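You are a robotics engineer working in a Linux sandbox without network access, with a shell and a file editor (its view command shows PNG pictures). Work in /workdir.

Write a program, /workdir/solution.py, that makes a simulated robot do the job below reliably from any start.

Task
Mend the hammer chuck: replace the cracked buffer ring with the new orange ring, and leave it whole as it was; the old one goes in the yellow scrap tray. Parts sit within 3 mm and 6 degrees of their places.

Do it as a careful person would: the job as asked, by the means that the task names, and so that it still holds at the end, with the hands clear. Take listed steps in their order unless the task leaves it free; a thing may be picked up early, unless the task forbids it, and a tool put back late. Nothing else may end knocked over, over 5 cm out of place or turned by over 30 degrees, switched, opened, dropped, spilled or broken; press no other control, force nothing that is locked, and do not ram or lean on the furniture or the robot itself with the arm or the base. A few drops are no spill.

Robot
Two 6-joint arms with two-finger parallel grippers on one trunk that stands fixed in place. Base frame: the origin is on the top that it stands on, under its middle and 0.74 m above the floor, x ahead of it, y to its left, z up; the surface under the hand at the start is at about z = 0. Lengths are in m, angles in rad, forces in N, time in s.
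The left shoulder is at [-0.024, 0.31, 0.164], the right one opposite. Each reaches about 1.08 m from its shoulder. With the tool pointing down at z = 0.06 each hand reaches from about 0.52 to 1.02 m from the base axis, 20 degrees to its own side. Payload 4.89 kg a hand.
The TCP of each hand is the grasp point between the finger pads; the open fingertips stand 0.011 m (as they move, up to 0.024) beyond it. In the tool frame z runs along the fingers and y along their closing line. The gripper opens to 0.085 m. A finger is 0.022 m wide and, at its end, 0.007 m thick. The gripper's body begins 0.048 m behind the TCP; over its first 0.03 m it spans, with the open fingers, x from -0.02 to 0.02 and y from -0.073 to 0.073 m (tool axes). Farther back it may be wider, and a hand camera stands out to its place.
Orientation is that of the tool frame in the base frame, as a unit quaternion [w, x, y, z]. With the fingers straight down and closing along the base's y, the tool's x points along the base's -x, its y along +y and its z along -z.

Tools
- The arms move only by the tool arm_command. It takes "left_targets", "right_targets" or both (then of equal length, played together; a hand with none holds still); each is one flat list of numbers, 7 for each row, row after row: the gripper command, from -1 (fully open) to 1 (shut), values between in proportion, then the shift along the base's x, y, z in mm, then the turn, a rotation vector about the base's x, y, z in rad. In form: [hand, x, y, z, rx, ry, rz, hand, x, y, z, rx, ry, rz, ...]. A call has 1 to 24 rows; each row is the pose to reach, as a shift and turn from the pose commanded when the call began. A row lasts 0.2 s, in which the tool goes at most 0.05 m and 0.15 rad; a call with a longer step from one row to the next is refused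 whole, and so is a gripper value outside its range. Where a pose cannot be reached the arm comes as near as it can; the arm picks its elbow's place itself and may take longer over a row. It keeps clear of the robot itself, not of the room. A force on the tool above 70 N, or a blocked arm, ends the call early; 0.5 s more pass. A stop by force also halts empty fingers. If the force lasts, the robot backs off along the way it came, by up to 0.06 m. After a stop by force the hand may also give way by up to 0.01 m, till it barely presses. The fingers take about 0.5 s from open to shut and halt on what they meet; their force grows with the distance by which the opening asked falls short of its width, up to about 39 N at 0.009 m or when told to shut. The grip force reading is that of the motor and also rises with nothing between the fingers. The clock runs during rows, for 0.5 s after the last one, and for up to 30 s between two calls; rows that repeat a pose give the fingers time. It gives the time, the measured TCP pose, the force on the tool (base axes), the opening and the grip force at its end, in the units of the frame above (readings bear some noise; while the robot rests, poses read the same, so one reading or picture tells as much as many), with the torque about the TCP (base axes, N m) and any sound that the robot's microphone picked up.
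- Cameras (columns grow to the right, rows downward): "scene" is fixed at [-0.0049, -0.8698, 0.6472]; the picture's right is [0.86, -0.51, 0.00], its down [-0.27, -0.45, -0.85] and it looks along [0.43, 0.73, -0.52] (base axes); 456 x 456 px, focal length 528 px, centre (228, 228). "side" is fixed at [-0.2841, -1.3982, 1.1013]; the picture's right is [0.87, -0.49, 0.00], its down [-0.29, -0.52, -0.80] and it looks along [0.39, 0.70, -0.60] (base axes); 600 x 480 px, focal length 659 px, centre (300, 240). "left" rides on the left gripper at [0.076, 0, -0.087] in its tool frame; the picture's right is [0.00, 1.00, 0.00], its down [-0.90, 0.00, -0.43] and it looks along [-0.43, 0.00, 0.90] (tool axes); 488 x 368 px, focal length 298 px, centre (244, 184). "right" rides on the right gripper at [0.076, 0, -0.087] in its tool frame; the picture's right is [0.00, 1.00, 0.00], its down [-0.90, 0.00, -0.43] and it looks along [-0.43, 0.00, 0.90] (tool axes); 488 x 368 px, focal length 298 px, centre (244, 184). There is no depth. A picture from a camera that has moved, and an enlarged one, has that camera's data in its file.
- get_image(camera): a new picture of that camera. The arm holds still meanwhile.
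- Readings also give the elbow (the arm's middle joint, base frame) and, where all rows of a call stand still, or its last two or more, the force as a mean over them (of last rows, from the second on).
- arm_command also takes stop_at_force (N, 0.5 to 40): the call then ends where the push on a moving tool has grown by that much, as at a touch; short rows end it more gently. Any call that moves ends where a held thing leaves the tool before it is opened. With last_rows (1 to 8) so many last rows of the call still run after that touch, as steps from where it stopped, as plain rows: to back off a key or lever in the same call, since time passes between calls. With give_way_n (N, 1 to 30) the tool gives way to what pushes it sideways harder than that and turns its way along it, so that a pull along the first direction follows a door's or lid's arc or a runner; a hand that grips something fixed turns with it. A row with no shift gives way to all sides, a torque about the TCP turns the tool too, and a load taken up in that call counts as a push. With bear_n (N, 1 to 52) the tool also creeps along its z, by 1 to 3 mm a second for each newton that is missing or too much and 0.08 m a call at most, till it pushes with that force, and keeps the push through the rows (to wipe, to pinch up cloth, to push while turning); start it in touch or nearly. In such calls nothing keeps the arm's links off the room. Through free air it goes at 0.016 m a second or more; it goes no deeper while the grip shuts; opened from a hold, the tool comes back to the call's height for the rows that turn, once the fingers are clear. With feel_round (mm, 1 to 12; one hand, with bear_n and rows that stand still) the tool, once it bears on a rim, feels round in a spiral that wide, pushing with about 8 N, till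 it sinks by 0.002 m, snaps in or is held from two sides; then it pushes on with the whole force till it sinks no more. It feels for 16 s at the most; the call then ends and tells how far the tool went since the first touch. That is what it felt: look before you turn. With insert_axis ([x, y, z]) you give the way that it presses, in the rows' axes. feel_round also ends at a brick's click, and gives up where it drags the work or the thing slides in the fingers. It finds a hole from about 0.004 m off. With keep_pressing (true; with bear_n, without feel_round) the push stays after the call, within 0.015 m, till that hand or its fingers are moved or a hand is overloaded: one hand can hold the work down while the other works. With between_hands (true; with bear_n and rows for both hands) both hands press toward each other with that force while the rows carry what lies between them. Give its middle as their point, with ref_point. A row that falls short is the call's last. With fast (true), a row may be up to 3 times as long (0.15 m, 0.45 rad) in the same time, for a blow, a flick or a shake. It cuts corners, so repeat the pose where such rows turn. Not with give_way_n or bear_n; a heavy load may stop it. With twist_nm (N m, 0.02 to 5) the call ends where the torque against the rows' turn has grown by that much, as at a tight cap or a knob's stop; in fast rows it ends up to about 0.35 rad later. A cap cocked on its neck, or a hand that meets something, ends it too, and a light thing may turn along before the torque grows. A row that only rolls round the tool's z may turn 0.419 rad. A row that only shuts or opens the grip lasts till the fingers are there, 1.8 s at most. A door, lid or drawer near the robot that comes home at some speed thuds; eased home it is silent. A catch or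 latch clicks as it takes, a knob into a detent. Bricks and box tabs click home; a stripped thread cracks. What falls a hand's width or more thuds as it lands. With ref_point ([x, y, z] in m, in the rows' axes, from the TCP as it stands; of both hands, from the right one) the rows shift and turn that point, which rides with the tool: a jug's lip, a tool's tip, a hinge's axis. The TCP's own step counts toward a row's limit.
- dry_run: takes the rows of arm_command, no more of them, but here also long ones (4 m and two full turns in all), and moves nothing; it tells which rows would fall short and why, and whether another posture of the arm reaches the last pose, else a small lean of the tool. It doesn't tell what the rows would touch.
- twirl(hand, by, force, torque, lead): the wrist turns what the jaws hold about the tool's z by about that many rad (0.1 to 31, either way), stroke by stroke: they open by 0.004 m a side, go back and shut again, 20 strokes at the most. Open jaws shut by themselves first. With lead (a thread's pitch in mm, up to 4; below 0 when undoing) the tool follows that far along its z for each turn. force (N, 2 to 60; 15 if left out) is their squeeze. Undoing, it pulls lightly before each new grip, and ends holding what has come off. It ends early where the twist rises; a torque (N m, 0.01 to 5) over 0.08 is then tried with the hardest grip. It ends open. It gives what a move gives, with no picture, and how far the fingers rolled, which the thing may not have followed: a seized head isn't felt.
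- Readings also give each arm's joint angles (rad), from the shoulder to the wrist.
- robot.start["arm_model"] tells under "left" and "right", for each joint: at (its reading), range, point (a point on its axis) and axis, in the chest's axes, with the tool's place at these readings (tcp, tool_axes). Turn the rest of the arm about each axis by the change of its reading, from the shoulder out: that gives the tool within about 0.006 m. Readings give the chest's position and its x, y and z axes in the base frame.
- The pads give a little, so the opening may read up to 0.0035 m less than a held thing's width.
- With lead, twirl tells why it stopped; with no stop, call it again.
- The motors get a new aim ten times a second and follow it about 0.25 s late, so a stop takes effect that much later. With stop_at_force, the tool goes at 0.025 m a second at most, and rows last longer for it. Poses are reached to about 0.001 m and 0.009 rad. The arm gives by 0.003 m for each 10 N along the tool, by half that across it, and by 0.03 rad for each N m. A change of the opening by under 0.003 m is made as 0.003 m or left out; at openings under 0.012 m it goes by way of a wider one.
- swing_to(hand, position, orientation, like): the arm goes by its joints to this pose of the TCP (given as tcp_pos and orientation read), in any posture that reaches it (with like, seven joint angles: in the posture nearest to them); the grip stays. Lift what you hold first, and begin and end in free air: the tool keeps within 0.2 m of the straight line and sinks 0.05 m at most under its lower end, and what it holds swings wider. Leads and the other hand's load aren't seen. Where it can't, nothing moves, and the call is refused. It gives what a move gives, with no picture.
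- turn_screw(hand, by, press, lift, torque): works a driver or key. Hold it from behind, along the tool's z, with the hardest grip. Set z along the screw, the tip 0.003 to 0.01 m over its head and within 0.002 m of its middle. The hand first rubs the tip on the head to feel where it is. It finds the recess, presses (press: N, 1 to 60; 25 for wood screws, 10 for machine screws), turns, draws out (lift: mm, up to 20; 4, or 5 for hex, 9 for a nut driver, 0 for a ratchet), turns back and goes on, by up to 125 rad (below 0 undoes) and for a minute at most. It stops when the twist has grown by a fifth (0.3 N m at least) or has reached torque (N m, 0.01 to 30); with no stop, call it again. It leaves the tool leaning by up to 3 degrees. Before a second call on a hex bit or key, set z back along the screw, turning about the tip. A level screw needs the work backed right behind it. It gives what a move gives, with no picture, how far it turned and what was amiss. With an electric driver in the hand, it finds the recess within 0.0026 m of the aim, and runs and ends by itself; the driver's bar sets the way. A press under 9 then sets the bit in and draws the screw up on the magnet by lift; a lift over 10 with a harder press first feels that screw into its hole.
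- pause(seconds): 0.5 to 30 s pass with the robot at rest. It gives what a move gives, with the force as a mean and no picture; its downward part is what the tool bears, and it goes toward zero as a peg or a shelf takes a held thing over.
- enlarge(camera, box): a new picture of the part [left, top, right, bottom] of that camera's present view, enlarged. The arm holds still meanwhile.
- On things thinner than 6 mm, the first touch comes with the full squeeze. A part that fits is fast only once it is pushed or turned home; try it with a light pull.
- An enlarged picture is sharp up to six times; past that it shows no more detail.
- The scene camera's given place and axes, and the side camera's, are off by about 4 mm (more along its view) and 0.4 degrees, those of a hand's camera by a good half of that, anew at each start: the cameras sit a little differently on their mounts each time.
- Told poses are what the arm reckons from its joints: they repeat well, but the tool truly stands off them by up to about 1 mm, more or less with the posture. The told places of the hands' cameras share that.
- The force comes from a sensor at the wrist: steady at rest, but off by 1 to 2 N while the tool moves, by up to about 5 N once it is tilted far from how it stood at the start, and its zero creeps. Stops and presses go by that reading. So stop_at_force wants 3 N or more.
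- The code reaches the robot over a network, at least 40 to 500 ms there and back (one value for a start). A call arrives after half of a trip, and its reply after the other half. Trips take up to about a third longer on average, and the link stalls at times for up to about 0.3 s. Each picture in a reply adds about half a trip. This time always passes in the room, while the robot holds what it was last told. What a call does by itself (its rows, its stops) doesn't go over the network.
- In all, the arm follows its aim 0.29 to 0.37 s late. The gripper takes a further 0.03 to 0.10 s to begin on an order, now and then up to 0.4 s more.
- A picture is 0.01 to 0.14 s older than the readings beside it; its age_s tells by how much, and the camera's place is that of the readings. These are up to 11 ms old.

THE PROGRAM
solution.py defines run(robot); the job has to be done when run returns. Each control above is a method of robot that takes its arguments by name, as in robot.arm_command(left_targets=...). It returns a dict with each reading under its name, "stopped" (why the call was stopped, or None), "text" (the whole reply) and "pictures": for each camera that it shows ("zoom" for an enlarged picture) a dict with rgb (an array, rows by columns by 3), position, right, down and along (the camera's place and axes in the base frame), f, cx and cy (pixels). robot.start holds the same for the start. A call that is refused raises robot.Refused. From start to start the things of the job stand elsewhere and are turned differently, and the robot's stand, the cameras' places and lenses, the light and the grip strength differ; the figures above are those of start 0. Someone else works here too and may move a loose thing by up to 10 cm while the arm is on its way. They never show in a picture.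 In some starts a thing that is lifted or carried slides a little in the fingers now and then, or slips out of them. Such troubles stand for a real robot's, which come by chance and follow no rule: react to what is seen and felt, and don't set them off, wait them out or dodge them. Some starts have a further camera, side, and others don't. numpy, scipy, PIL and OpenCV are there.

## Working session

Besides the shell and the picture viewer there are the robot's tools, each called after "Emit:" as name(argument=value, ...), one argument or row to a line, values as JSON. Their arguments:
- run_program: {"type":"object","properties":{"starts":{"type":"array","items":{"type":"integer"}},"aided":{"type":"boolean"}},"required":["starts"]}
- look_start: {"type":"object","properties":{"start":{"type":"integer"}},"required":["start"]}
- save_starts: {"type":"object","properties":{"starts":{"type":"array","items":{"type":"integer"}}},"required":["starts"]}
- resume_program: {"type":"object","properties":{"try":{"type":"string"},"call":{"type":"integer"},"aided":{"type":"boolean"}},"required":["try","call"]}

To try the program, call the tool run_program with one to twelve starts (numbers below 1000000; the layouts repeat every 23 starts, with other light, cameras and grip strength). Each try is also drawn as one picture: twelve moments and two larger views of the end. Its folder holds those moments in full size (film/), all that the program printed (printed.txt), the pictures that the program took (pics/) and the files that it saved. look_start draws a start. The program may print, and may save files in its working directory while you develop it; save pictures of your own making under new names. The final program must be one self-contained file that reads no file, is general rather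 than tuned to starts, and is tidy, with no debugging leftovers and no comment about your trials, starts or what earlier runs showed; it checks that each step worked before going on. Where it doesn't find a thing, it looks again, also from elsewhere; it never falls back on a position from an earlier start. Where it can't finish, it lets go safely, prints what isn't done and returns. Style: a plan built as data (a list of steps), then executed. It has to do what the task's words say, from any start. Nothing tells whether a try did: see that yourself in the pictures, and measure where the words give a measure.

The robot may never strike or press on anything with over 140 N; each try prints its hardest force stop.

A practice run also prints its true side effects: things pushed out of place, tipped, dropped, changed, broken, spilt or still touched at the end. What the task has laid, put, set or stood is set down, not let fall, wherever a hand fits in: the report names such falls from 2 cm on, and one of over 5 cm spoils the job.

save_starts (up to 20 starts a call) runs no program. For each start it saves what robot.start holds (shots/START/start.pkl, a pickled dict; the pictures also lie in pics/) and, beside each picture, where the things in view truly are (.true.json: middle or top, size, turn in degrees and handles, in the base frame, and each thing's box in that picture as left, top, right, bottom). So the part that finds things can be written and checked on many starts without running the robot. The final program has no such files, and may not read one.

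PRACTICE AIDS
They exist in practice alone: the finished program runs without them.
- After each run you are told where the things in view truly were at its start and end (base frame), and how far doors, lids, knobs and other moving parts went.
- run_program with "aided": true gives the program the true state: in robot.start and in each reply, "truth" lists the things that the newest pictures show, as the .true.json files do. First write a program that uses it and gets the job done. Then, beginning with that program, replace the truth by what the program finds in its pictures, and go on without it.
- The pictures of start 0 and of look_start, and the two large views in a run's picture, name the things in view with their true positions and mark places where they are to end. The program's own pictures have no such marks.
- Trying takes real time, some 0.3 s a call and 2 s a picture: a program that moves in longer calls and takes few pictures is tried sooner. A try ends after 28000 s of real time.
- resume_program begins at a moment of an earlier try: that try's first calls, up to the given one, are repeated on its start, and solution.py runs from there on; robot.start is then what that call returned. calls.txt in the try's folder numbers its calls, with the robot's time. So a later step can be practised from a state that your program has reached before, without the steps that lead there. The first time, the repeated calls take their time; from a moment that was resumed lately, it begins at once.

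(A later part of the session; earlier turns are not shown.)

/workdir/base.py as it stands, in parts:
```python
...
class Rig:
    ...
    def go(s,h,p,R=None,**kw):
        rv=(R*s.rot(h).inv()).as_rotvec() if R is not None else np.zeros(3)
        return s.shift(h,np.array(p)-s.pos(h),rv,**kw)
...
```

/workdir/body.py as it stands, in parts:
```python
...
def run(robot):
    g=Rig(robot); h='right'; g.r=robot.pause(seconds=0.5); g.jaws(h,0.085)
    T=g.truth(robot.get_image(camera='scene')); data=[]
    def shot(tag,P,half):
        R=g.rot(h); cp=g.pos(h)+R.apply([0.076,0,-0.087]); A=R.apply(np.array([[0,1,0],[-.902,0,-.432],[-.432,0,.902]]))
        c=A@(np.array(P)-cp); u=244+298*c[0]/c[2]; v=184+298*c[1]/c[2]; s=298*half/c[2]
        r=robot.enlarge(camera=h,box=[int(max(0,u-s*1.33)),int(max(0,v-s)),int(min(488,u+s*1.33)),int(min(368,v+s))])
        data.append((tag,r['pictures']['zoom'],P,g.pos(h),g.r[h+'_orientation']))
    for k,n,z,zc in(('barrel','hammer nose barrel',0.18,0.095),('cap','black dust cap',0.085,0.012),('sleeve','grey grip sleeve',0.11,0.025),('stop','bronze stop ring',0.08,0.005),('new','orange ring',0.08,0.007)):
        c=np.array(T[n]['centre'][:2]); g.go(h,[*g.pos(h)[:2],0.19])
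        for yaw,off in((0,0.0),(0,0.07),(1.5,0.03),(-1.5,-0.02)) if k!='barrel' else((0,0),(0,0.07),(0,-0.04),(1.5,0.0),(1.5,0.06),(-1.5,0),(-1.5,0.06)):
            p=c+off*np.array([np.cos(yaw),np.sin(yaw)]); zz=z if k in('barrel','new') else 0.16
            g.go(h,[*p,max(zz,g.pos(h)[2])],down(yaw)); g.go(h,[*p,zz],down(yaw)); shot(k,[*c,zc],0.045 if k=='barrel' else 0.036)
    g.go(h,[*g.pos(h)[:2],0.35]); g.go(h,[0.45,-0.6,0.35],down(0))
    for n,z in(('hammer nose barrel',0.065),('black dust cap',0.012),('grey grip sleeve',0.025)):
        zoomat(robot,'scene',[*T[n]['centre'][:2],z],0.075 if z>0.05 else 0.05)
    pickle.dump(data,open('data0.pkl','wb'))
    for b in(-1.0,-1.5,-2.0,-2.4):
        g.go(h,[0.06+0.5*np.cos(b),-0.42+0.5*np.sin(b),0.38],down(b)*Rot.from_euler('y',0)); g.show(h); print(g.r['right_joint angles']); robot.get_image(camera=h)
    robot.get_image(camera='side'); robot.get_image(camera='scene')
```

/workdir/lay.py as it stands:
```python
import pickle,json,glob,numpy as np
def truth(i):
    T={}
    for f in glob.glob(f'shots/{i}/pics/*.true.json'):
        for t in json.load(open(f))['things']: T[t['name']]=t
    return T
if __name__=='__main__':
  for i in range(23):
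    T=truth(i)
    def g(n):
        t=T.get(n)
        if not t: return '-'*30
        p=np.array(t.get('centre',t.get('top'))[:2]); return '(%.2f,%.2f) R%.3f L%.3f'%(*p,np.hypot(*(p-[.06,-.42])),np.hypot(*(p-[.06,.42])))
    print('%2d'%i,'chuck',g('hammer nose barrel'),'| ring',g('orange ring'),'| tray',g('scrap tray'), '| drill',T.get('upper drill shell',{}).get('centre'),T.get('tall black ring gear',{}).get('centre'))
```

View /workdir/pics/m.png

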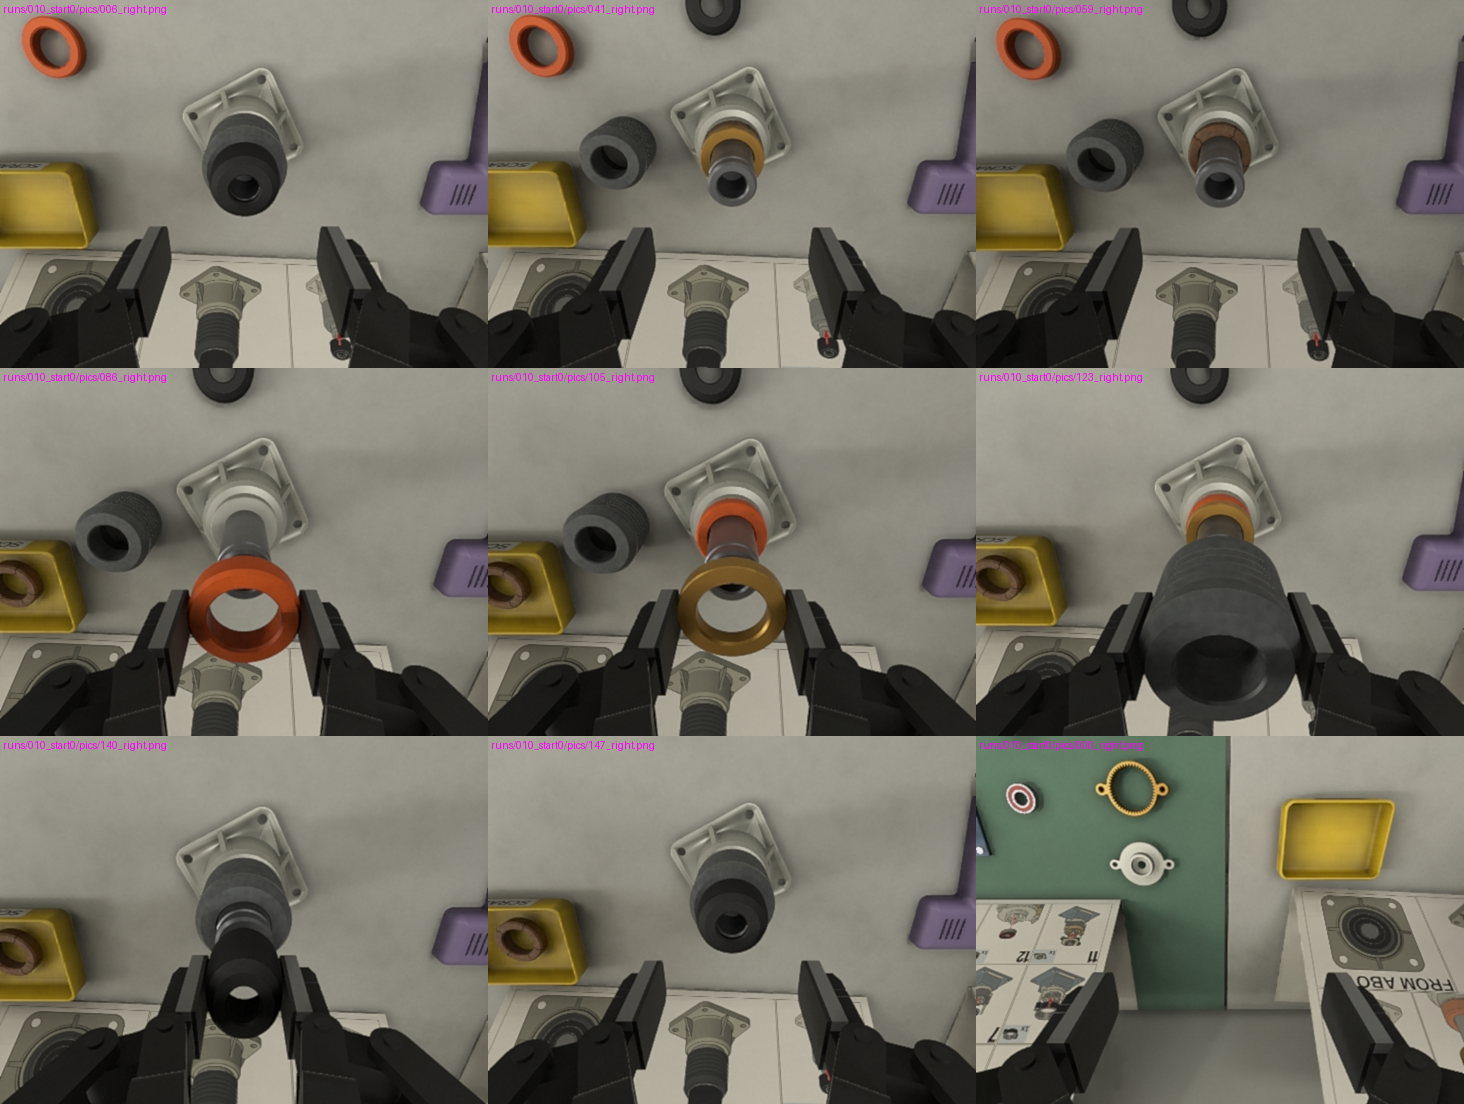

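```bash
cd /workdir && cat > prof.py <<'E'
import pickle,numpy as np,cv2,json
from scipy.ndimage import map_coordinates,gaussian_filter
from scipy.optimize import minimize
from scipy.signal import find_peaks
d=pickle.load(open('runs/011_start0/data0.pkl','rb'))
def proj(p,P):
    q=P-p['position']; z=q@p['along']; return p['cx']+p['f']*(q@p['right'])/z, p['cy']+p['f']*(q@p['down'])/z
def polar(p,c,z,rs,ph):
    P=np.stack([c[0]+rs[:,None]*np.cos(ph),c[1]+rs[:,None]*np.sin(ph),np.full((len(rs),len(ph)),z)],-1)
    u,v=proj(p,P); I=p['rgb'].astype(float)
    return np.stack([map_coordinates(np.log(I[...,k]+10),[v-.5,u-.5],order=1,mode='nearest') for k in range(3)],-1)
ph=np.linspace(0,2*np.pi,120,endpoint=False)
for i,z,rmax in((1,.128,.018),(4,.128,.018),(0,.128,.018),(8,.024,.025),(7,.024,.025),(12,.05,.032),(11,.05,.032),(16,.009,.026),(15,.009,.026),(20,.014,.026),(19,.014,.026)):
    tag,p,c,*_=d[i]; rs=np.arange(.006,rmax,.00005)
    def prof(c,s=2):
        g=np.linalg.norm(np.gradient(gaussian_filter(polar(p,c,z,rs,ph),(s,0,0)),axis=0),axis=-1); return np.sqrt(g).mean(1)
    best=max(((np.sum(prof([c[0]+a,c[1]+b],5)**4),a,b) for a in np.arange(-.005,.0051,.001) for b in np.arange(-.005,.0051,.001)))
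    r=minimize(lambda x:-np.sum(prof([c[0]+x[0]/1e3,c[1]+x[1]/1e3])**4)*1e3,[best[1]*1e3,best[2]*1e3],method='Nelder-Mead',options=dict(initial_simplex=np.array([[0,0],[.4,0],[0,.4]])+[best[1]*1e3,best[2]*1e3],xatol=.02))
    g=prof([c[0]+r.x[0]/1e3,c[1]+r.x[1]/1e3]); k,_=find_peaks(g,prominence=.006)
    print(tag,i,'off',r.x.round(2),[(round(rs[j]*1e3,2),round(g[j],2)) for j in k].__repr__().replace('np.float64',''))
E
python3 prof.py; python3 -c "
import sys; sys.path.insert(0,'/workdir')
from lay import truth
T=truth(0)
for n in T:
    if any(k in n for k in ('barrel','cap','sleeve','stop','buffer','orange ring','tray','leaf','card')): print(T[n])"
```

```text
barrel 1 off [ 2.13 -0.47] [((6.3), (0.16)), ((8.9), (0.34)), ((9.45), (0.08)), ((9.95), (0.34)), ((10.5), (0.05)), ((13.6), (0.31)), ((14.85), (0.35)), ((15.45), (0.08)), ((17.05), (0.08))]
barrel 4 off [-0.57  2.66] [((7.5), (0.11)), ((8.9), (0.33)), ((9.95), (0.27)), ((13.6), (0.21)), ((14.9), (0.26)), ((16.9), (0.09))]
barrel 0 off [ 2.13 -0.49] [((7.35), (0.09)), ((8.85), (0.36)), ((10.45), (0.1)), ((13.2), (0.09)), ((14.85), (0.21)), ((17.75), (0.07))]
cap 8 off [ 2.01 -0.33] [((6.25), (0.12)), ((8.85), (0.34)), ((9.85), (0.18)), ((16.2), (0.15)), ((19.75), (0.12)), ((20.3), (0.08)), ((21.05), (0.48))]
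cap 7 off [ 1.62 -0.88] [((6.2), (0.09)), ((8.5), (0.29)), ((10.9), (0.09)), ((15.05), (0.08)), ((17.0), (0.1)), ((19.75), (0.28))]
sleeve 12 off [ 2.17 -0.46] [((6.2), (0.09)), ((11.35), (0.09)), ((13.95), (0.43)), ((14.75), (0.12)), ((15.9), (0.15)), ((17.2), (0.09)), ((24.4), (0.1)), ((25.85), (0.11)), ((27.7), (0.17)), ((28.4), (0.15))]
sleeve 11 off [-3.81 -2.36] [((9.5), (0.16)), ((11.15), (0.13)), ((12.0), (0.15)), ((17.95), (0.08)), ((22.0), (0.08)), ((24.55), (0.08)), ((25.05), (0.08)), ((30.6), (0.07))]
stop 16 off [ 2.1  -0.21] [((15.35), (0.24)), ((16.35), (0.4)), ((23.0), (0.34)), ((23.45), (0.33))]
stop 15 off [ 2.42 -0.35] [((12.65), (0.09)), ((15.55), (0.19)), ((16.35), (0.25)), ((23.0), (0.24)), ((23.4), (0.23)), ((25.2), (0.09))]
new 20 off [2.51 0.2 ] [((13.95), (0.16)), ((15.35), (0.24)), ((16.7), (0.27)), ((22.5), (0.23)), ((23.75), (0.35))]
new 19 off [2.16 0.18] [((9.4), (0.09)), ((12.15), (0.07)), ((15.45), (0.31)), ((17.15), (0.11)), ((21.85), (0.09)), ((23.8), (0.26))]
{'name': 'hammer nose barrel', 'centre': [0.394, -0.145, 0.064], 'size': [0.092, 0.092, 0.128], 'yaw': -63.0, 'tilt': 0, 'foot_top_z': [0.0, 0.128], 'box': [119, 0, 223, 96]}
{'name': 'orange ring', 'centre': [0.321, -0.308, 0.007], 'size': [0.048, 0.048, 0.014], 'yaw': 14.0, 'tilt': 0, 'foot_top_z': [0.0, 0.014]}
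{'name': 'grey grip sleeve', 'centre': [0.394, -0.145, 0.083], 'size': [0.058, 0.058, 0.05], 'yaw': -63.0, 'tilt': 0, 'foot_top_z': [0.058, 0.108], 'box': [113, 0, 188, 79]}
{'name': 'black dust cap', 'centre': [0.394, -0.145, 0.12], 'size': [0.044, 0.044, 0.024], 'yaw': -63.0, 'tilt': 0, 'foot_top_z': [0.108, 0.132], 'box': [103, 7, 168, 73]}
{'name': 'scrap tray', 'top': [0.471, -0.37, 0.004], 'size': [0.114, 0.084], 'yaw': -90.0}
{'name': 'hammer chuck leaflet', 'centre': [0.64, -0.2, 0.133], 'size': [0.42, 0.193, 0.265], 'yaw': -93.0, 'tilt': 0, 'foot_top_z': [0.0, 0.265], 'box': [0, 161, 321, 368]}
{'name': 'yellow scrap tray', 'centre': [0.471, -0.37, 0.015], 'size': [0.12, 0.09, 0.03], 'yaw': -90.0, 'tilt': 0, 'foot_top_z': [0.0, 0.03], 'box': [0, 72, 49, 153]}
```

```bash
mkdir -p /workdir/src && cd /workdir && cat > fitprof.py <<'E'
import pickle,numpy as np,cv2
from scipy.ndimage import map_coordinates,gaussian_filter
from scipy.optimize import minimize
from scipy.spatial.transform import Rotation as Rot
from PIL import Image
d=pickle.load(open('runs/011_start0/data0.pkl','rb'))
G=[]
for t in d:
    I=np.log(t[1]['rgb'].astype(float)+10); I=gaussian_filter(I,(1.3,1.3,0)); G.append((np.gradient(I,axis=1),np.gradient(I,axis=0)))
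def cam(p,c):
    A=np.array([p['right'],p['down'],p['along']]); return p['position']+c[:3]@A/1e3, Rot.from_rotvec(c[3:6]/150).as_matrix()@A
def proj(p,P,c):
    o,A=cam(p,c); q=(P-o)@A.T; return np.stack([p['cx']+p['f']*q[...,0]/q[...,2], p['cy']+p['f']*q[...,1]/q[...,2]],-1)
ph=np.linspace(0,2*np.pi,90,endpoint=False)
def energy(i,xy,r,z,c):
    p=d[i][1]; P=np.stack([xy[0]+r/1e3*np.cos(ph),xy[1]+r/1e3*np.sin(ph),0*ph+z/1e3],-1); u=proj(p,P,c)-.5
    t=np.roll(u,1,0)-np.roll(u,-1,0); t/=np.linalg.norm(t,axis=1)[:,None]
    g=np.stack([map_coordinates(G[i][0][...,k],u[:,::-1].T,order=1)*t[:,1]-map_coordinates(G[i][1][...,k],u[:,::-1].T,order=1)*t[:,0] for k in range(3)],-1)
    return np.sqrt(np.linalg.norm(g,axis=1)).mean()
known={'barrel':[(13.6,128),(10,128),(9,127),(15,126.6)],'stop':[(16.5,9),(23,9),(23.5,8.5)],'new':[(16.8,14),(22.5,14),(24,12.5),(15.5,12.7)],'cap':[(16.2,24),(9.9,24),(9,23)],'sleeve':[(24.4,50),(16,50)]}
names=list(known); xy0={t[0]:np.array(t[2][:2]) for t in d}
# first guess of the camera from the offsets seen
c0=np.zeros(6); A=np.array([d[0][1]['right'],d[0][1]['down'],d[0][1]['along']]); c0[:3]=A@np.array([-2.35,0.25,0])
def total(x):
    return -sum(energy(i,xy0[t[0]]+x[6+2*names.index(t[0]):][:2]/1e3,r,z,x[:6]) for i,t in enumerate(d) for r,z in known[t[0]])
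x=np.r_[c0,np.zeros(10)]; x[6:8]=[-.3,-.3]
r=minimize(total,x,method='BFGS',options=dict(eps=.03,maxiter=60)); x=r.x; print(r.fun,x.round(2))
out=[]
for n,rr,zz in(('barrel',(6,36),(40,131)),('cap',(6,25),(-2,27)),('sleeve',(12,32),(-2,53)),('stop',(13,26),(-2,12)),('new',(13,26),(-2,17))):
    st=.25; rs=np.arange(*rr,st); zs=np.arange(*zz,st*2); xy=xy0[n]+x[6+2*names.index(n):][:2]/1e3
    M=np.array([[np.mean([energy(i,xy,r,z,x[:6]) for i,t in enumerate(d) if t[0]==n]) for r in rs] for z in zs]) if n!='barrel' else None
    if M is None: continue
    from scipy.ndimage import maximum_filter
    k=np.argwhere((M==maximum_filter(M,(5,3)))); k=sorted(k,key=lambda a:-M[tuple(a)])[:9]
    print(n,[(float(rs[b]),float(zs[a]),round(float(M[a,b]),3)) for a,b in k])
pickle.dump(x,open('calib0.pkl','wb'))
E
time python3 fitprof.py
```

```text
-28.805618045250743 [-0.49 -2.66 -0.99 -0.21 -0.28 -0.19 -0.8  -0.51 -0.86 -0.38 -0.47  0.12
 -0.62 -0.84 -0.46  0.11]
cap [(9.0, 22.5, 0.447), (22.0, 15.0, 0.435), (9.5, 25.0, 0.372), (22.5, 4.0, 0.359), (20.25, 20.5, 0.336), (16.0, 24.0, 0.252), (6.75, 16.0, 0.234), (7.5, 14.5, 0.23), (10.0, 6.0, 0.226)]
sleeve [(14.75, 50.0, 0.272), (14.75, 30.5, 0.258), (15.25, 25.0, 0.248), (15.75, 49.5, 0.238), (15.75, 51.5, 0.235), (16.0, 27.0, 0.231), (14.75, 37.0, 0.23), (29.0, 41.0, 0.218), (28.5, 43.5, 0.217)]
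stop [(16.25, 9.0, 0.408), (23.0, 9.5, 0.403), (15.5, 8.0, 0.365), (15.0, 2.5, 0.323), (15.5, 1.0, 0.323), (17.0, -2.0, 0.245), (19.25, -2.0, 0.115), (20.5, -2.0, 0.112), (20.0, 9.0, 0.05)]
new [(24.0, 12.0, 0.471), (15.5, 12.5, 0.432), (16.75, 14.0, 0.368), (15.75, 0.5, 0.351), (22.5, 14.0, 0.33), (24.5, 3.5, 0.27), (17.25, -2.0, 0.256), (16.75, 10.5, 0.253), (25.5, -1.5, 0.202)]
real	0m20.205s
user	0m20.203s
sys	0m0.200s
```

```bash
cd /workdir && cat > src/a_vision.py <<'E'
"""Mend the hammer chuck: swap its cracked buffer ring for the new orange one.

The chuck is a stack on an upright spindle: buffer ring, stop ring, grip sleeve, dust cap.
PLAN lists where each part has to go. Every step measures the part in the hand camera,
carries it, and looks again to see that it arrived; a part that was lost is searched for.
Lengths are in metres, but for the profiles of the parts; poses are 4 x 4 matrices.
"""
from dataclasses import dataclass
from functools import lru_cache

import cv2
import numpy as np
from scipy.optimize import minimize
from scipy.spatial.transform import Rotation

PLAN = [
    ("dust cap", "bench"),
    ("grip sleeve", "bench"),
    ("stop ring", "bench"),
    ("cracked ring", "tray"),
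    ("orange ring", "spindle"),
    ("stop ring", "spindle"),
    ("grip sleeve", "spindle"),
    ("dust cap", "spindle"),
]


# ---------------------------------------------------------------- the things of the job

@dataclass(frozen=True)
class Part:
    profile: tuple          # outline (radius, height) in mm, anticlockwise from the foot
    colour: tuple = None    # (middle, spread) of log(R/G), log(B/G), log(G), against the bench
    seat: float = 0.0       # height of its foot in the assembled chuck
    depth: float = 0.0      # height of the TCP over its foot when it is gripped
    grip: float = 0.0       # opening to ask for; soft parts are held without squashing them
    push: float = 0.0       # force at which it counts as seated on the spindle
    two_faced: bool = False  # may go on either way up
    core: tuple = (0, 0)    # half sides in mm of the rectangle round which the profile runs

    @property
    def radius(self):
        return max(r for r, _ in self.profile) / 1000

    @property
    def height(self):
        return max(z for _, z in self.profile) / 1000


RUBBER_RING = ((16.8, 0), (22.5, 0), (24, 1.6), (24, 12.4), (22.5, 14), (16.8, 14),
               (15.5, 12.6), (15.5, 1.4))
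PARTS = {
    "barrel": Part(((0, 0), (33, 0), (33, 47), (30, 50), (24, 50), (24, 61.5), (23.5, 62), (15, 62),
                    (15, 126.6), (13.6, 128), (10, 128), (9, 127), (9, 90), (0, 90))),
    "cracked ring": Part(RUBBER_RING, ((0.4, -0.3, -0.75), (0.22, 0.22, 0.9)),
                         seat=0.062, depth=0.0235, grip=0.0468, push=5, two_faced=True),
    "orange ring": Part(RUBBER_RING, ((0.9, -0.55, -0.7), (0.4, 0.4, 1.0)),
                        seat=0.062, depth=0.0235, grip=0.0468, push=5, two_faced=True),
    "stop ring": Part(((16.3, 0), (23, 0), (23.5, 0.5), (23.5, 8.5), (23, 9), (16.3, 9), (15.5, 8.1),
                       (15.5, 0.9)), ((0.27, -0.7, -0.3), (0.2, 0.4, 1.1)),
                      seat=0.076, depth=0.023, push=8, two_faced=True),
    "grip sleeve": Part(((25, 0), (29, 0), (29, 41.5), (24.5, 50), (16, 50), (15.3, 49), (15.3, 27),
                         (25, 27)), ((0, 0.07, -0.95), (0.15, 0.18, 0.75)),
                        seat=0.058, depth=0.035, push=14),
    "dust cap": Part(((15.5, 0), (22, 0), (22, 15), (16.2, 24), (10, 24), (9, 23), (9, 20), (15.5, 20)),
                     ((0, 0.07, -1.6), (0.2, 0.22, 0.85)),
                     seat=0.108, depth=0.0245, grip=0.0415, push=30),
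    "tray": Part(((0, 0), (8, 0), (10, 30), (7, 30), (6, 4), (0, 4)),
                 ((0.17, -1.15, -0.2), (0.2, 0.6, 1.1)), core=(50, 35)),
}
ASSEMBLED = ("barrel", "cracked ring", "stop ring", "grip sleeve", "dust cap")


# ---------------------------------------------------------------- poses

UP = np.array([0.0, 0.0, 1.0])


def turn(vector):
    return Rotation.from_rotvec(vector).as_matrix()


def pose(position, rotation=None):
    matrix = np.eye(4)
    matrix[:3, 3] = position
    if rotation is not None:
        matrix[:3, :3] = rotation
    return matrix


def shifted(frame, shift):
    return pose(frame[:3, 3] + shift, frame[:3, :3])


def place(frame, points):
    return points @ frame[:3, :3].T + frame[:3, 3]


def unit(vectors):
    return vectors / (np.linalg.norm(vectors, axis=-1, keepdims=True) + 1e-12)


def wrap(angle):
    return (angle + np.pi) % (2 * np.pi) - np.pi


def swing(start, end):
    """The shortest turn, as a rotation vector, from one direction to another."""
    normal = np.cross(start, end)
    return unit(normal) * np.arctan2(np.linalg.norm(normal), start @ end)


# ---------------------------------------------------------------- seeing

class Model:
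    """The edges and the coloured skin of some parts; others may stand with them and hide them."""

    CELL = 0.25  # mm

    def __init__(self, names, others=()):
        foot = min(PARTS[name].seat for name in names)
        outlines = {name: np.array(PARTS[name].profile) + [0, 1000 * (PARTS[name].seat - foot)]
                    for name in names + others}
        self.core = np.array(PARTS[names[0]].core) / 1000
        self.low = min(outline[:, 1].min() for outline in outlines.values()) - 2
        solid = np.zeros((600, 200), np.uint8)
        for outline in outlines.values():
            cv2.fillPoly(solid, [np.round((outline - [0, self.low]) / self.CELL).astype(np.int32)], 1)
        self.solid = cv2.erode(solid, np.ones((3, 3), np.uint8)) > 0
        self.sides = np.vstack([np.hstack([outlines[name], np.roll(outlines[name], -1, 0)])
                                for name in names]) / 1000
        rims = [self.rim(r, z, 48) for r, z in self.sides[:, :2] if r > 0]
        self.edges, self.tangents = (np.vstack(column) for column in zip(*rims))
        self.skins = {}
        for name in names:
            if PARTS[name].colour:
                middles = (outlines[name] + np.roll(outlines[name], -1, 0)) / 2000
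                lengths = np.linalg.norm(outlines[name] - np.roll(outlines[name], -1, 0), axis=1)
                self.skins[name] = np.vstack([self.rim(r, z, 12)[0] for r, z in middles[lengths > 4]])
        top = self.sides[:, 1].max()
        self.middle = np.array([0, 0, top / 2])
        self.size = np.hypot(self.sides[:, 0].max() + np.hypot(*self.core), top / 2)

    def rim(self, radius, height, count):
        """Points and tangents of the curve that one point of the profile sweeps."""
        angles = (np.arange(count) + 0.5) * 2 * np.pi / count
        out = np.column_stack([np.cos(angles), np.sin(angles)])
        if self.core.any():
            corners = np.sign(out[count // 8::count // 4]) * self.core
            shares = (np.arange(count // 4)[:, None] + 0.5) / (count // 4)
            spans = np.roll(corners, -1, 0) - corners
            out = np.repeat(unit(spans[:, ::-1] * [1, -1]), count // 4, 0)
            flat = (corners[:, None] + shares * spans[:, None]).reshape(-1, 2) + radius * out
        else:
            flat = radius * out
        return (np.column_stack([flat, np.full(count, height)]),
                np.column_stack([-out[:, 1], out[:, 0], np.zeros(count)]))

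    def flanks(self, eye):
        """Points and tangents of the straight lines along which round faces turn out of sight."""
        points, tangents = [np.zeros((0, 3))], [np.zeros((0, 3))]
        for r0, z0, r1, z1 in self.sides:
            if z1 - z0 < 0.005 or self.core.any():
                continue
            cosine = (r0 + (r1 - r0) * (eye[2] - z0) / (z1 - z0)) / (np.hypot(*eye[:2]) + 1e-9)
            for sign in (-1, 1) if abs(cosine) < 1 else ():
                angle = np.arctan2(eye[1], eye[0]) + sign * np.arccos(cosine)
                ends = [np.array([r * np.cos(angle), r * np.sin(angle), z]) for r, z in ((r0, z0), (r1, z1))]
                points.append(np.linspace(*ends, int((z1 - z0) / 0.003) + 2)[1:-1])
                tangents.append(np.tile(unit(ends[1] - ends[0]), (len(points[-1]), 1)))
        return np.vstack(points), np.vstack(tangents)

    def in_sight(self, points, eye):
        rays = points[:, None] + unit(eye - points)[:, None] * np.geomspace(0.0008, 0.11, 30)[:, None]
        radius = np.linalg.norm(np.maximum(np.abs(rays[..., :2]) - self.core, 0), axis=-1)
        row = np.clip((1000 * rays[..., 2] - self.low) / self.CELL + 0.5, 0, self.solid.shape[0] - 1)
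        column = np.clip(1000 * radius / self.CELL + 0.5, 0, self.solid.shape[1] - 1)
        return ~self.solid[row.astype(int), column.astype(int)].any(1)

    def outline(self, frame, camera):
        """The edges that a camera sees of the model at this pose, in the model's axes."""
        eye = place(np.linalg.inv(frame), camera)
        points, tangents = (np.vstack(pair) for pair in zip((self.edges, self.tangents), self.flanks(eye)))
        seen = self.in_sight(points, eye)
        return points[seen], tangents[seen]


model_of = lru_cache(maxsize=None)(Model)


@dataclass
class Sighting:
    frame: np.ndarray   # pose of the thing's foot
    shape: float        # how well the picture's edges follow the model's, at most 1
    colour: float       # share of its skin that has the right colour
    eye: np.ndarray     # pose of the camera

    @property
    def score(self):
        return self.shape * self.colour


class Picture:
    def __init__(self, shot, mount=np.eye(4), bench=None):
        axes = np.column_stack([shot["right"], shot["down"], shot["along"]])
        self.frame = pose(shot["position"], axes) @ mount
        self.focal, self.centre = shot["f"], np.array([shot["cx"], shot["cy"]]) - 0.5
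        self.log = np.log(np.asarray(shot["rgb"], np.float32) + 8)
        self.size = np.array(self.log.shape[1::-1])
        red, green, blue = cv2.split(cv2.GaussianBlur(self.log, (0, 0), 0.8))
        self.tones = np.dstack([red - green, blue - green, green])
        self.bench = self.commonest_grey() if bench is None else bench

    def commonest_grey(self):
        tones = self.tones[::4, ::4].reshape(-1, 3)
        grey = tones[(np.abs(tones[:, :2]).max(1) < 0.35) & (tones[:, 2] > np.percentile(tones[:, 2], 40))]
        return np.median(grey if len(grey) else tones, axis=0)

    def project(self, points):
        local = (points - self.frame[:3, 3]) @ self.frame[:3, :3]
        return self.centre + self.focal * local[..., :2] / np.maximum(local[..., 2:], 1e-4)

    def scale(self, point):
        """Pixels to a metre at this point."""
        return self.focal / np.linalg.norm(point - self.frame[:3, 3])

    def sample(self, image, points):
        """Values of an image at rows of points in space; zero outside the picture."""
        pixels = np.clip(self.project(points), -9, 9999).astype(np.float32)
        return np.concatenate([cv2.remap(image, pixels[i:i + 30000], None, cv2.INTER_LINEAR)
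                               for i in range(0, len(pixels), 30000)])

    def likeness(self, colour):
        distance = (((self.tones - self.bench - colour[0]) / colour[1]) ** 2).sum(-1)
        return (1 / (1 + distance ** 3)).astype(np.float32)

    def edge_field(self, blur, sharp=False):
        """Edge normals as doubled angles, of unit length or (sharp) longest on the edge's crest."""
        smooth = cv2.GaussianBlur(self.log, (0, 0), blur)
        dy, dx = (blur * slope for slope in np.gradient(smooth, axis=(0, 1)))
        xx, yy, xy = (dx * dx).sum(-1), (dy * dy).sum(-1), (dx * dy).sum(-1)
        weight = (xx + yy + 0.02 ** 2) ** (-0.75 if sharp else -1.0)
        return np.dstack([(xx - yy) * weight, 2 * xy * weight]).astype(np.float32)

    def edge_normals(self, frame, points, tangents):
        run = unit(self.project(place(frame, points + 1e-4 * tangents)) - self.project(place(frame, points)))
        return np.column_stack([run[:, 1] ** 2 - run[:, 0] ** 2, -2 * run[:, 0] * run[:, 1]])

    def colour_share(self, model, frame, shifts):
        share = np.ones(len(shifts))
        for name, skin in model.skins.items():
            seen = skin[model.in_sight(skin, place(np.linalg.inv(frame), self.frame[:3, 3]))]
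            if len(seen) >= 6:
                likeness = self.likeness(PARTS[name].colour)
                share = np.minimum(share, self.sample(likeness, place(frame, seen) + shifts[:, None]).mean(1))
        return share

    def scan(self, model, frames, shifts, count=1):
        """The likeliest poses, well apart, of a model at one of the frames plus one of the shifts."""
        step = np.linalg.norm(shifts[1] - shifts[0])
        field = self.edge_field(np.clip(0.4 * step * self.scale(frames[0][:3, 3] + shifts.mean(0)), 1, 4))
        likeness = {name: self.likeness(PARTS[name].colour) for name in list(model.skins)[-1:]}
        found = []
        for frame in frames:
            share = np.ones(len(shifts))
            for name, image in likeness.items():
                share = self.sample(image, place(frame, model.skins[name][::5]) + shifts[:, None]).mean(1)
            likely = np.flatnonzero(share > max(0.3, 0.6 * share.max()))
            blocks = np.round(shifts[likely] / 0.04) @ [1, 1e3, 1e6]
            for block in np.unique(blocks):
                group = likely[blocks == block]
                middle = shifted(frame, shifts[group].mean(0))
                points, tangents = model.outline(middle, self.frame[:3, 3])
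                if len(points):
                    edges = self.sample(field, place(frame, points) + shifts[group][:, None])
                    score = (edges * self.edge_normals(middle, points, tangents)).sum(-1).mean(1) * share[group]
                    found.append((score.max(), shifted(frame, shifts[group[score.argmax()]])))
        best = []
        for _, frame in sorted(found, key=lambda entry: -entry[0]):
            if len(best) < count and all(np.linalg.norm(frame[:3, 3] - other[:3, 3]) > 0.03 for other in best):
                best.append(frame)
        return best

    def fit(self, model, frame, axes=()):
        """Settle a model onto the picture's edges; it may shift freely and turn about the axes."""
        scale = self.scale(frame[:3, 3])
        spins = np.reshape(axes, (-1, 3)) / model.size
        ray = unit(place(frame, model.middle) - self.frame[:3, 3])
        ways = (np.eye(3) + 3 * np.outer(ray, ray)) / 1000
        for blur in (max(1.2, 0.0007 * scale), max(0.9, 0.00025 * scale)):
            start, field = frame, self.edge_field(blur, sharp=True)
            points, tangents = model.outline(start, self.frame[:3, 3])
            normals = self.edge_normals(start, points, tangents)

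            def moved(x):
                rotation = turn(x[3:] @ spins / 1000) @ start[:3, :3]
                return pose(place(start, model.middle) + x[:3] @ ways - rotation @ model.middle, rotation)

            def misfit(x):
                return 1e-4 * x @ x - (self.sample(field, place(moved(x), points)[None]) * normals).sum(-1).mean()

            freedoms = 3 + len(spins)
            simplex = np.vstack([np.zeros(freedoms), np.eye(freedoms)]) * 1000 * blur / scale
            frame = moved(minimize(misfit, simplex[0], method="Nelder-Mead",
                                   options={"initial_simplex": simplex, "xatol": 0.02, "fatol": 1e-4}).x)
        shape = (self.sample(self.edge_field(blur), place(frame, points)[None]) * normals).sum(-1).mean()
        return Sighting(frame, shape, self.colour_share(model, frame, np.zeros((1, 3)))[0], self.frame)


def lattice(reach, step):
    """Shifts on a grid that reaches so far from zero along x, y and z."""
    lines = [np.arange(-round(r / step), round(r / step) + 1) * step for r in reach]
    return np.stack(np.meshgrid(*lines, indexing="ij"), -1).reshape(-1, 3)
E
cat > t1.py <<'E'
import sys,pickle,time; sys.path.insert(0,'src')
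from a_vision import *
from PIL import Image
def overlay(p,rgb,model,fr):
    im=np.ascontiguousarray(rgb.copy())
    for u in p.project(place(fr,model.outline(fr,p.frame[:3,3])[0])):
        if abs(u).max()<5000: cv2.circle(im,(int(u[0]*16),int(u[1]*16)),12,(0,255,0),-1,cv2.LINE_AA,4)
    return im
if __name__=='__main__':
  d=pickle.load(open('runs/011_start0/data0.pkl','rb')); x=pickle.load(open('calib0.pkl','rb'))
  mount=pose(x[:3]/1e3,turn(-x[3:6]/150))
  N={'barrel':'barrel','cap':'dust cap','sleeve':'grip sleeve','stop':'stop ring','new':'orange ring'}; ims=[]
  for tag,shot,P,*_ in d:
    t=time.time(); p=Picture(shot,mount); m=model_of((N[tag],))
    fr=p.scan(m,[pose([P[0],P[1],0])],lattice((.012,.012,0),.0015))[0]; s=p.fit(m,fr)
    print(tag,((s.frame[:3,3]-[P[0],P[1],0])*1e3).round(1),'%.2f %.2f'%(s.shape,s.colour),'%.2fs'%(time.time()-t)); ims.append(overlay(p,shot['rgb'],m,s.frame))
  Image.fromarray(np.vstack([np.hstack([ims[i] for i in r]) for r in((0,1,3),(7,11,19))])).save('pics/m.png')
E
python3 t1.py
```

```text
barrel [ 0.  -0.6 -0.9] 0.73 1.00 0.13s
barrel [-0.9 -0.7 -0.5] 0.70 1.00 0.09s
barrel [-0.2 -0.4 -0.7] 0.67 1.00 0.08s
barrel [-0.8  0.  -1.2] 0.73 1.00 0.09s
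barrel [-0.6 -0.2 -0.4] 0.66 1.00 0.08s
barrel [-0.7 -1.1 -0.9] 0.78 1.00 0.08s
barrel [-1.  -0.4 -0.7] 0.73 1.00 0.08s
cap [-0.2 -0.8 -1.2] 0.84 0.91 0.09s
cap [-0.8 -0.3 -1.6] 0.92 0.93 0.10s
cap [-0.7 -0.7 -1.3] 0.87 0.93 0.10s
cap [-0.3 -1.4 -1.6] 0.82 0.91 0.10s
sleeve [-0.4 -0.5  1.6] 0.75 0.85 0.10s
sleeve [-0.2 -0.5  3.2] 0.89 0.84 0.09s
sleeve [ 0.  -1.2  1.9] 0.77 0.94 0.10s
sleeve [ 0.3 -0.   1.5] 0.78 0.80 0.10s
stop [-0.8 -0.3 -0.2] 0.95 0.69 0.10s
stop [-1.1 -0.1 -0.2] 0.98 0.59 0.09s
stop [-1.  -0.4 -0.3] 0.96 0.66 0.10s
stop [-0.6 -0.6 -0.3] 0.97 0.71 0.10s
new [-0.2  0.1 -0.3] 0.95 0.71 0.09s
new [-0.5  0.1 -0.5] 0.96 0.53 0.10s
new [-0.4  0.4 -0.6] 0.94 0.73 0.11s
new [-0.5 -0.3 -0.8] 0.97 0.50 0.11s
```

View /workdir/pics/m.png

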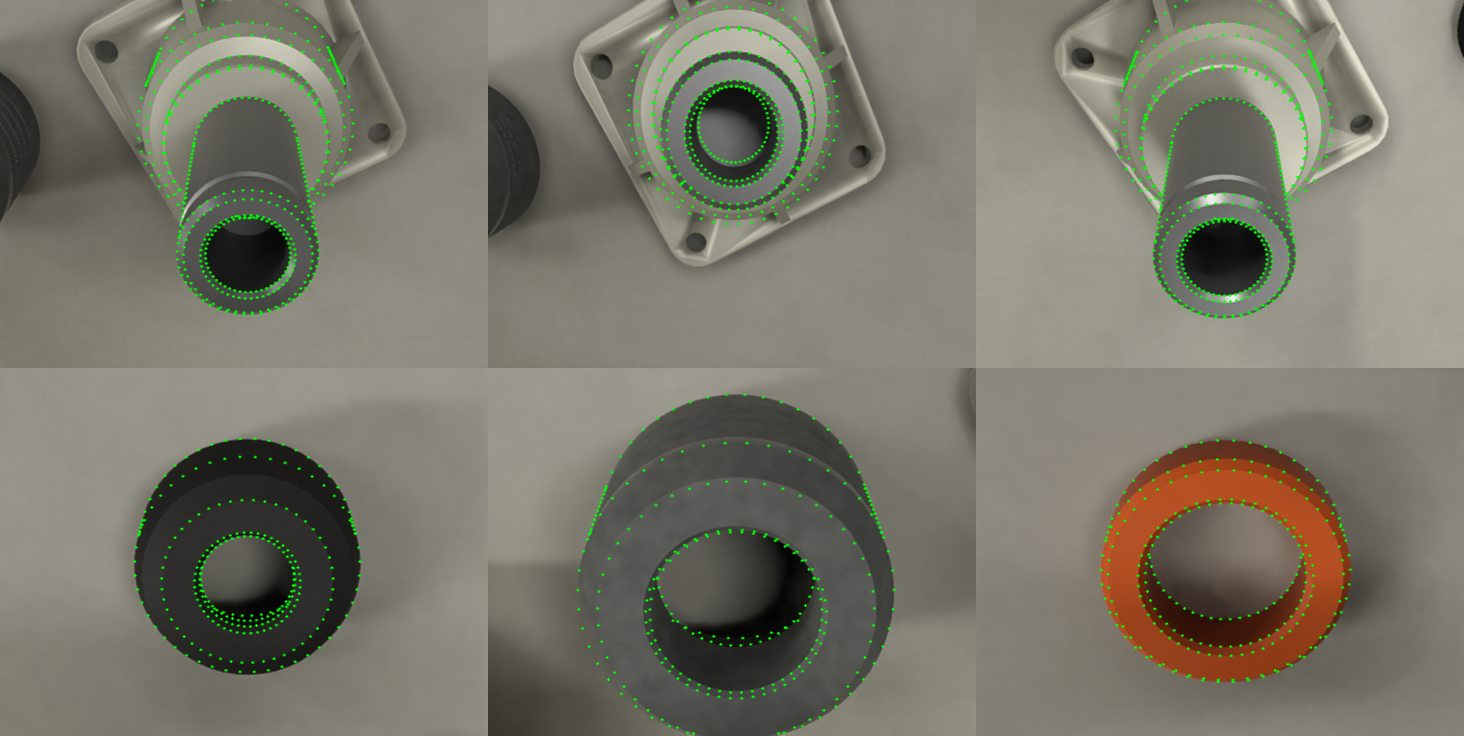

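```bash
cd /workdir && cat > t2.py <<'E'
import sys,pickle,time; sys.path.insert(0,'src')
import a_vision as V
from a_vision import *
from t1 import overlay
from PIL import Image
from dataclasses import replace
d=pickle.load(open('runs/011_start0/data0.pkl','rb')); x0=pickle.load(open('calib0.pkl','rb'))
N={'barrel':'barrel','cap':'dust cap','sleeve':'grip sleeve','stop':'stop ring','new':'orange ring'}; tags=list(N)
P={'barrel':(lambda a:((0,0),(a[0],0),(a[0],a[1]),(a[2],a[3]),(24,a[3]),(24,a[4]),(a[5],62),(15,62),(15,a[6]),(a[7],128),(a[8],128),(9,a[9]),(9,a[10]),(0,a[10])),[33,47,30,50,61,23,126.6,13.6,10,127,88]),
'cap':(lambda a:((15.5,0),(22,0),(22,a[0]),(a[1],a[2]),(a[3],24),(a[4],24),(a[5],a[6]),(a[5],a[7]),(15.5,a[7])),[13,20.3,20.5,16.2,10,9,23,20.5]),
'sleeve':(lambda a:((25,0),(29,0),(29,a[0]),(a[1],50),(a[2],50),(a[3],a[4]),(a[3],a[5]),(25,a[5])),[42,24.8,16.3,15.5,49,27]),
'stop':(lambda a:((a[0],0),(a[1],0),(23.5,a[2]),(23.5,9-a[2]),(a[1],9),(a[0],9),(a[3],9-a[4]),(a[3],a[4])),[16.3,23,.5,15.5,.9]),
'new':(lambda a:((a[0],0),(a[1],0),(24,a[2]),(24,14-a[2]),(a[1],14),(a[0],14),(a[3],14-a[4]),(a[3],a[4])),[16.8,22.5,1.6,15.5,1.4])}
A={k:np.array(v[1],float) for k,v in P.items()}
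pics=[Picture(t[1]) for t in d]; F=[p.edge_field(1.3,True) for p in pics]; told=[p.frame.copy() for p in pics]
def setm(k,a):
    V.PARTS[N[k]]=replace(V.PARTS[N[k]],profile=P[k][0](a)); return Model((N[k],))
x=x0.copy()
def frames(x):
    M=pose(x[:3]/1e3,turn(-x[3:6]/150))
    for p,t in zip(pics,told): p.frame=t@M
    return [pose([*(np.array(t[2][:2])+x[6+2*tags.index(t[0]):][:2]/1e3),0]) for t in d]
for it in range(3):
    fr=frames(x)
    for k in tags:
        m=setm(k,A[k]); idx=[i for i,t in enumerate(d) if t[0]==k]
        vis={i:m.in_sight(m.edges,place(np.linalg.inv(fr[i]),pics[i].frame[:3,3])) for i in idx}
        nor={i:pics[i].edge_normals(fr[i],m.edges[vis[i]],m.tangents[vis[i]]) for i in idx}
        def e(a):
            E=np.vstack([m.rim(r/1e3,z/1e3,48)[0] for r,z in P[k][0](a) if r>0])
            return -np.mean([(pics[i].sample(F[i],place(fr[i],E[vis[i]])[None])*nor[i]).sum(-1).mean() for i in idx])+1e-4*np.sum((a-P[k][1])**2)
        A[k]=minimize(e,A[k],method='Nelder-Mead',options=dict(initial_simplex=A[k]+.5*np.vstack([0*A[k],np.eye(len(A[k]))]),maxfev=1200,xatol=.02)).x
    ms={k:setm(k,A[k]) for k in tags}; ol=[ms[t[0]].outline(f,p.frame[:3,3]) for t,f,p in zip(d,fr,pics)]; nor=[p.edge_normals(f,*o) for p,f,o in zip(pics,fr,ol)]
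    def e(x):
        fr=frames(x); return -sum((p.sample(f_,place(f,o[0])[None])*n).sum(-1).mean() for p,f_,f,o,n in zip(pics,F,fr,ol,nor))
    r=minimize(e,x,method='BFGS',options=dict(eps=.03,maxiter=40)); x=r.x; print(r.fun,x.round(2))
for k in tags: print(k,[(round(float(r),1),round(float(z),1)) for r,z in P[k][0](A[k])])
fr=frames(x); ims=[]
for i,t in enumerate(d):
    s=pics[i].fit(ms[t[0]],fr[i]); print(t[0],((s.frame-fr[i])[:3,3]*1e3).round(1),end=' '); ims.append(overlay(pics[i],t[1]['rgb'],ms[t[0]],fr[i]))
Image.fromarray(np.vstack([np.hstack([ims[i] for i in r]) for r in((0,2,3),(7,11,12))])).save('pics/m.png')
pickle.dump(x,open('calib1.pkl','wb'))
E
time python3 t2.py
```

```text
-8.755060474524148 [-0.64 -2.77 -0.74 -0.12 -0.38 -0.12 -0.78 -0.52 -0.61 -0.62 -0.29 -0.38
 -0.73 -0.73 -0.44  0.1 ]
-9.264917285136622 [-0.79 -2.75 -0.65 -0.11 -0.46 -0.1  -0.73 -0.57 -0.53 -0.68  0.15 -0.74
 -0.7  -0.76 -0.37  0.02]
-9.362701465020926 [-0.8  -2.75 -0.65 -0.11 -0.45 -0.1  -0.73 -0.57 -0.53 -0.68  0.15 -0.74
 -0.7  -0.76 -0.37  0.02]
barrel [(0.0, 0.0), (31.9, 0.0), (31.9, 45.8), (29.0, 50.4), (24.0, 50.4), (24.0, 60.9), (23.3, 62.0), (15.0, 62.0), (15.0, 126.5), (13.5, 128.0), (9.8, 128.0), (9.0, 126.8), (9.0, 90.1), (0.0, 90.1)]
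cap [(15.5, 0.0), (22.0, 0.0), (22.0, 14.2), (20.0, 21.1), (16.0, 24.0), (8.9, 24.0), (8.9, 22.9), (8.9, 20.0), (15.5, 20.0)]
sleeve [(25.0, 0.0), (29.0, 0.0), (29.0, 42.4), (25.1, 50.0), (16.4, 50.0), (15.4, 48.5), (15.4, 27.9), (25.0, 27.9)]
stop [(15.9, 0.0), (23.2, 0.0), (23.5, 0.9), (23.5, 8.1), (23.2, 9.0), (15.9, 9.0), (16.0, 9.6), (16.0, -0.6)]
new [(16.6, 0.0), (22.4, 0.0), (24.0, 1.9), (24.0, 12.1), (22.4, 14.0), (16.6, 14.0), (15.5, 12.6), (15.5, 1.4)]
barrel [ 0.2 -0.1  0.2] barrel [-0.  -0.3  0.2] barrel [-0.   0.1  0. ] barrel [-0.  -0.  -0.1] barrel [0.3 0.3 0.3] barrel [-0.  -0.1  0. ] barrel [-0.4  0.1 -0. ] cap [ 0.3 -0.2 -0.7] cap [-0.1  0.2 -0.7] cap [-0.  -0.1  0.1] cap [ 0.2 -0.5 -1.1] sleeve [-0.2  0.1  0.2] sleeve [-0.   0.1  0.2] sleeve [ 0.  -0.2  0.1] sleeve [ 0.1  0.  -0.1] stop [ 0.3  0.  -0.8] stop [-0.2  0.5  2.6] stop [-0.3  0.  -0.1] stop [0.1 0.1 0.4] new [ 0.  -0.1  0.1] new [ 0.  -0.1 -0.1] new [ 0.1  0.3 -0.2] new [-0.3 -0.1 -0.4] 
real	0m7.987s
user	0m7.705s
sys	0m0.427s
```

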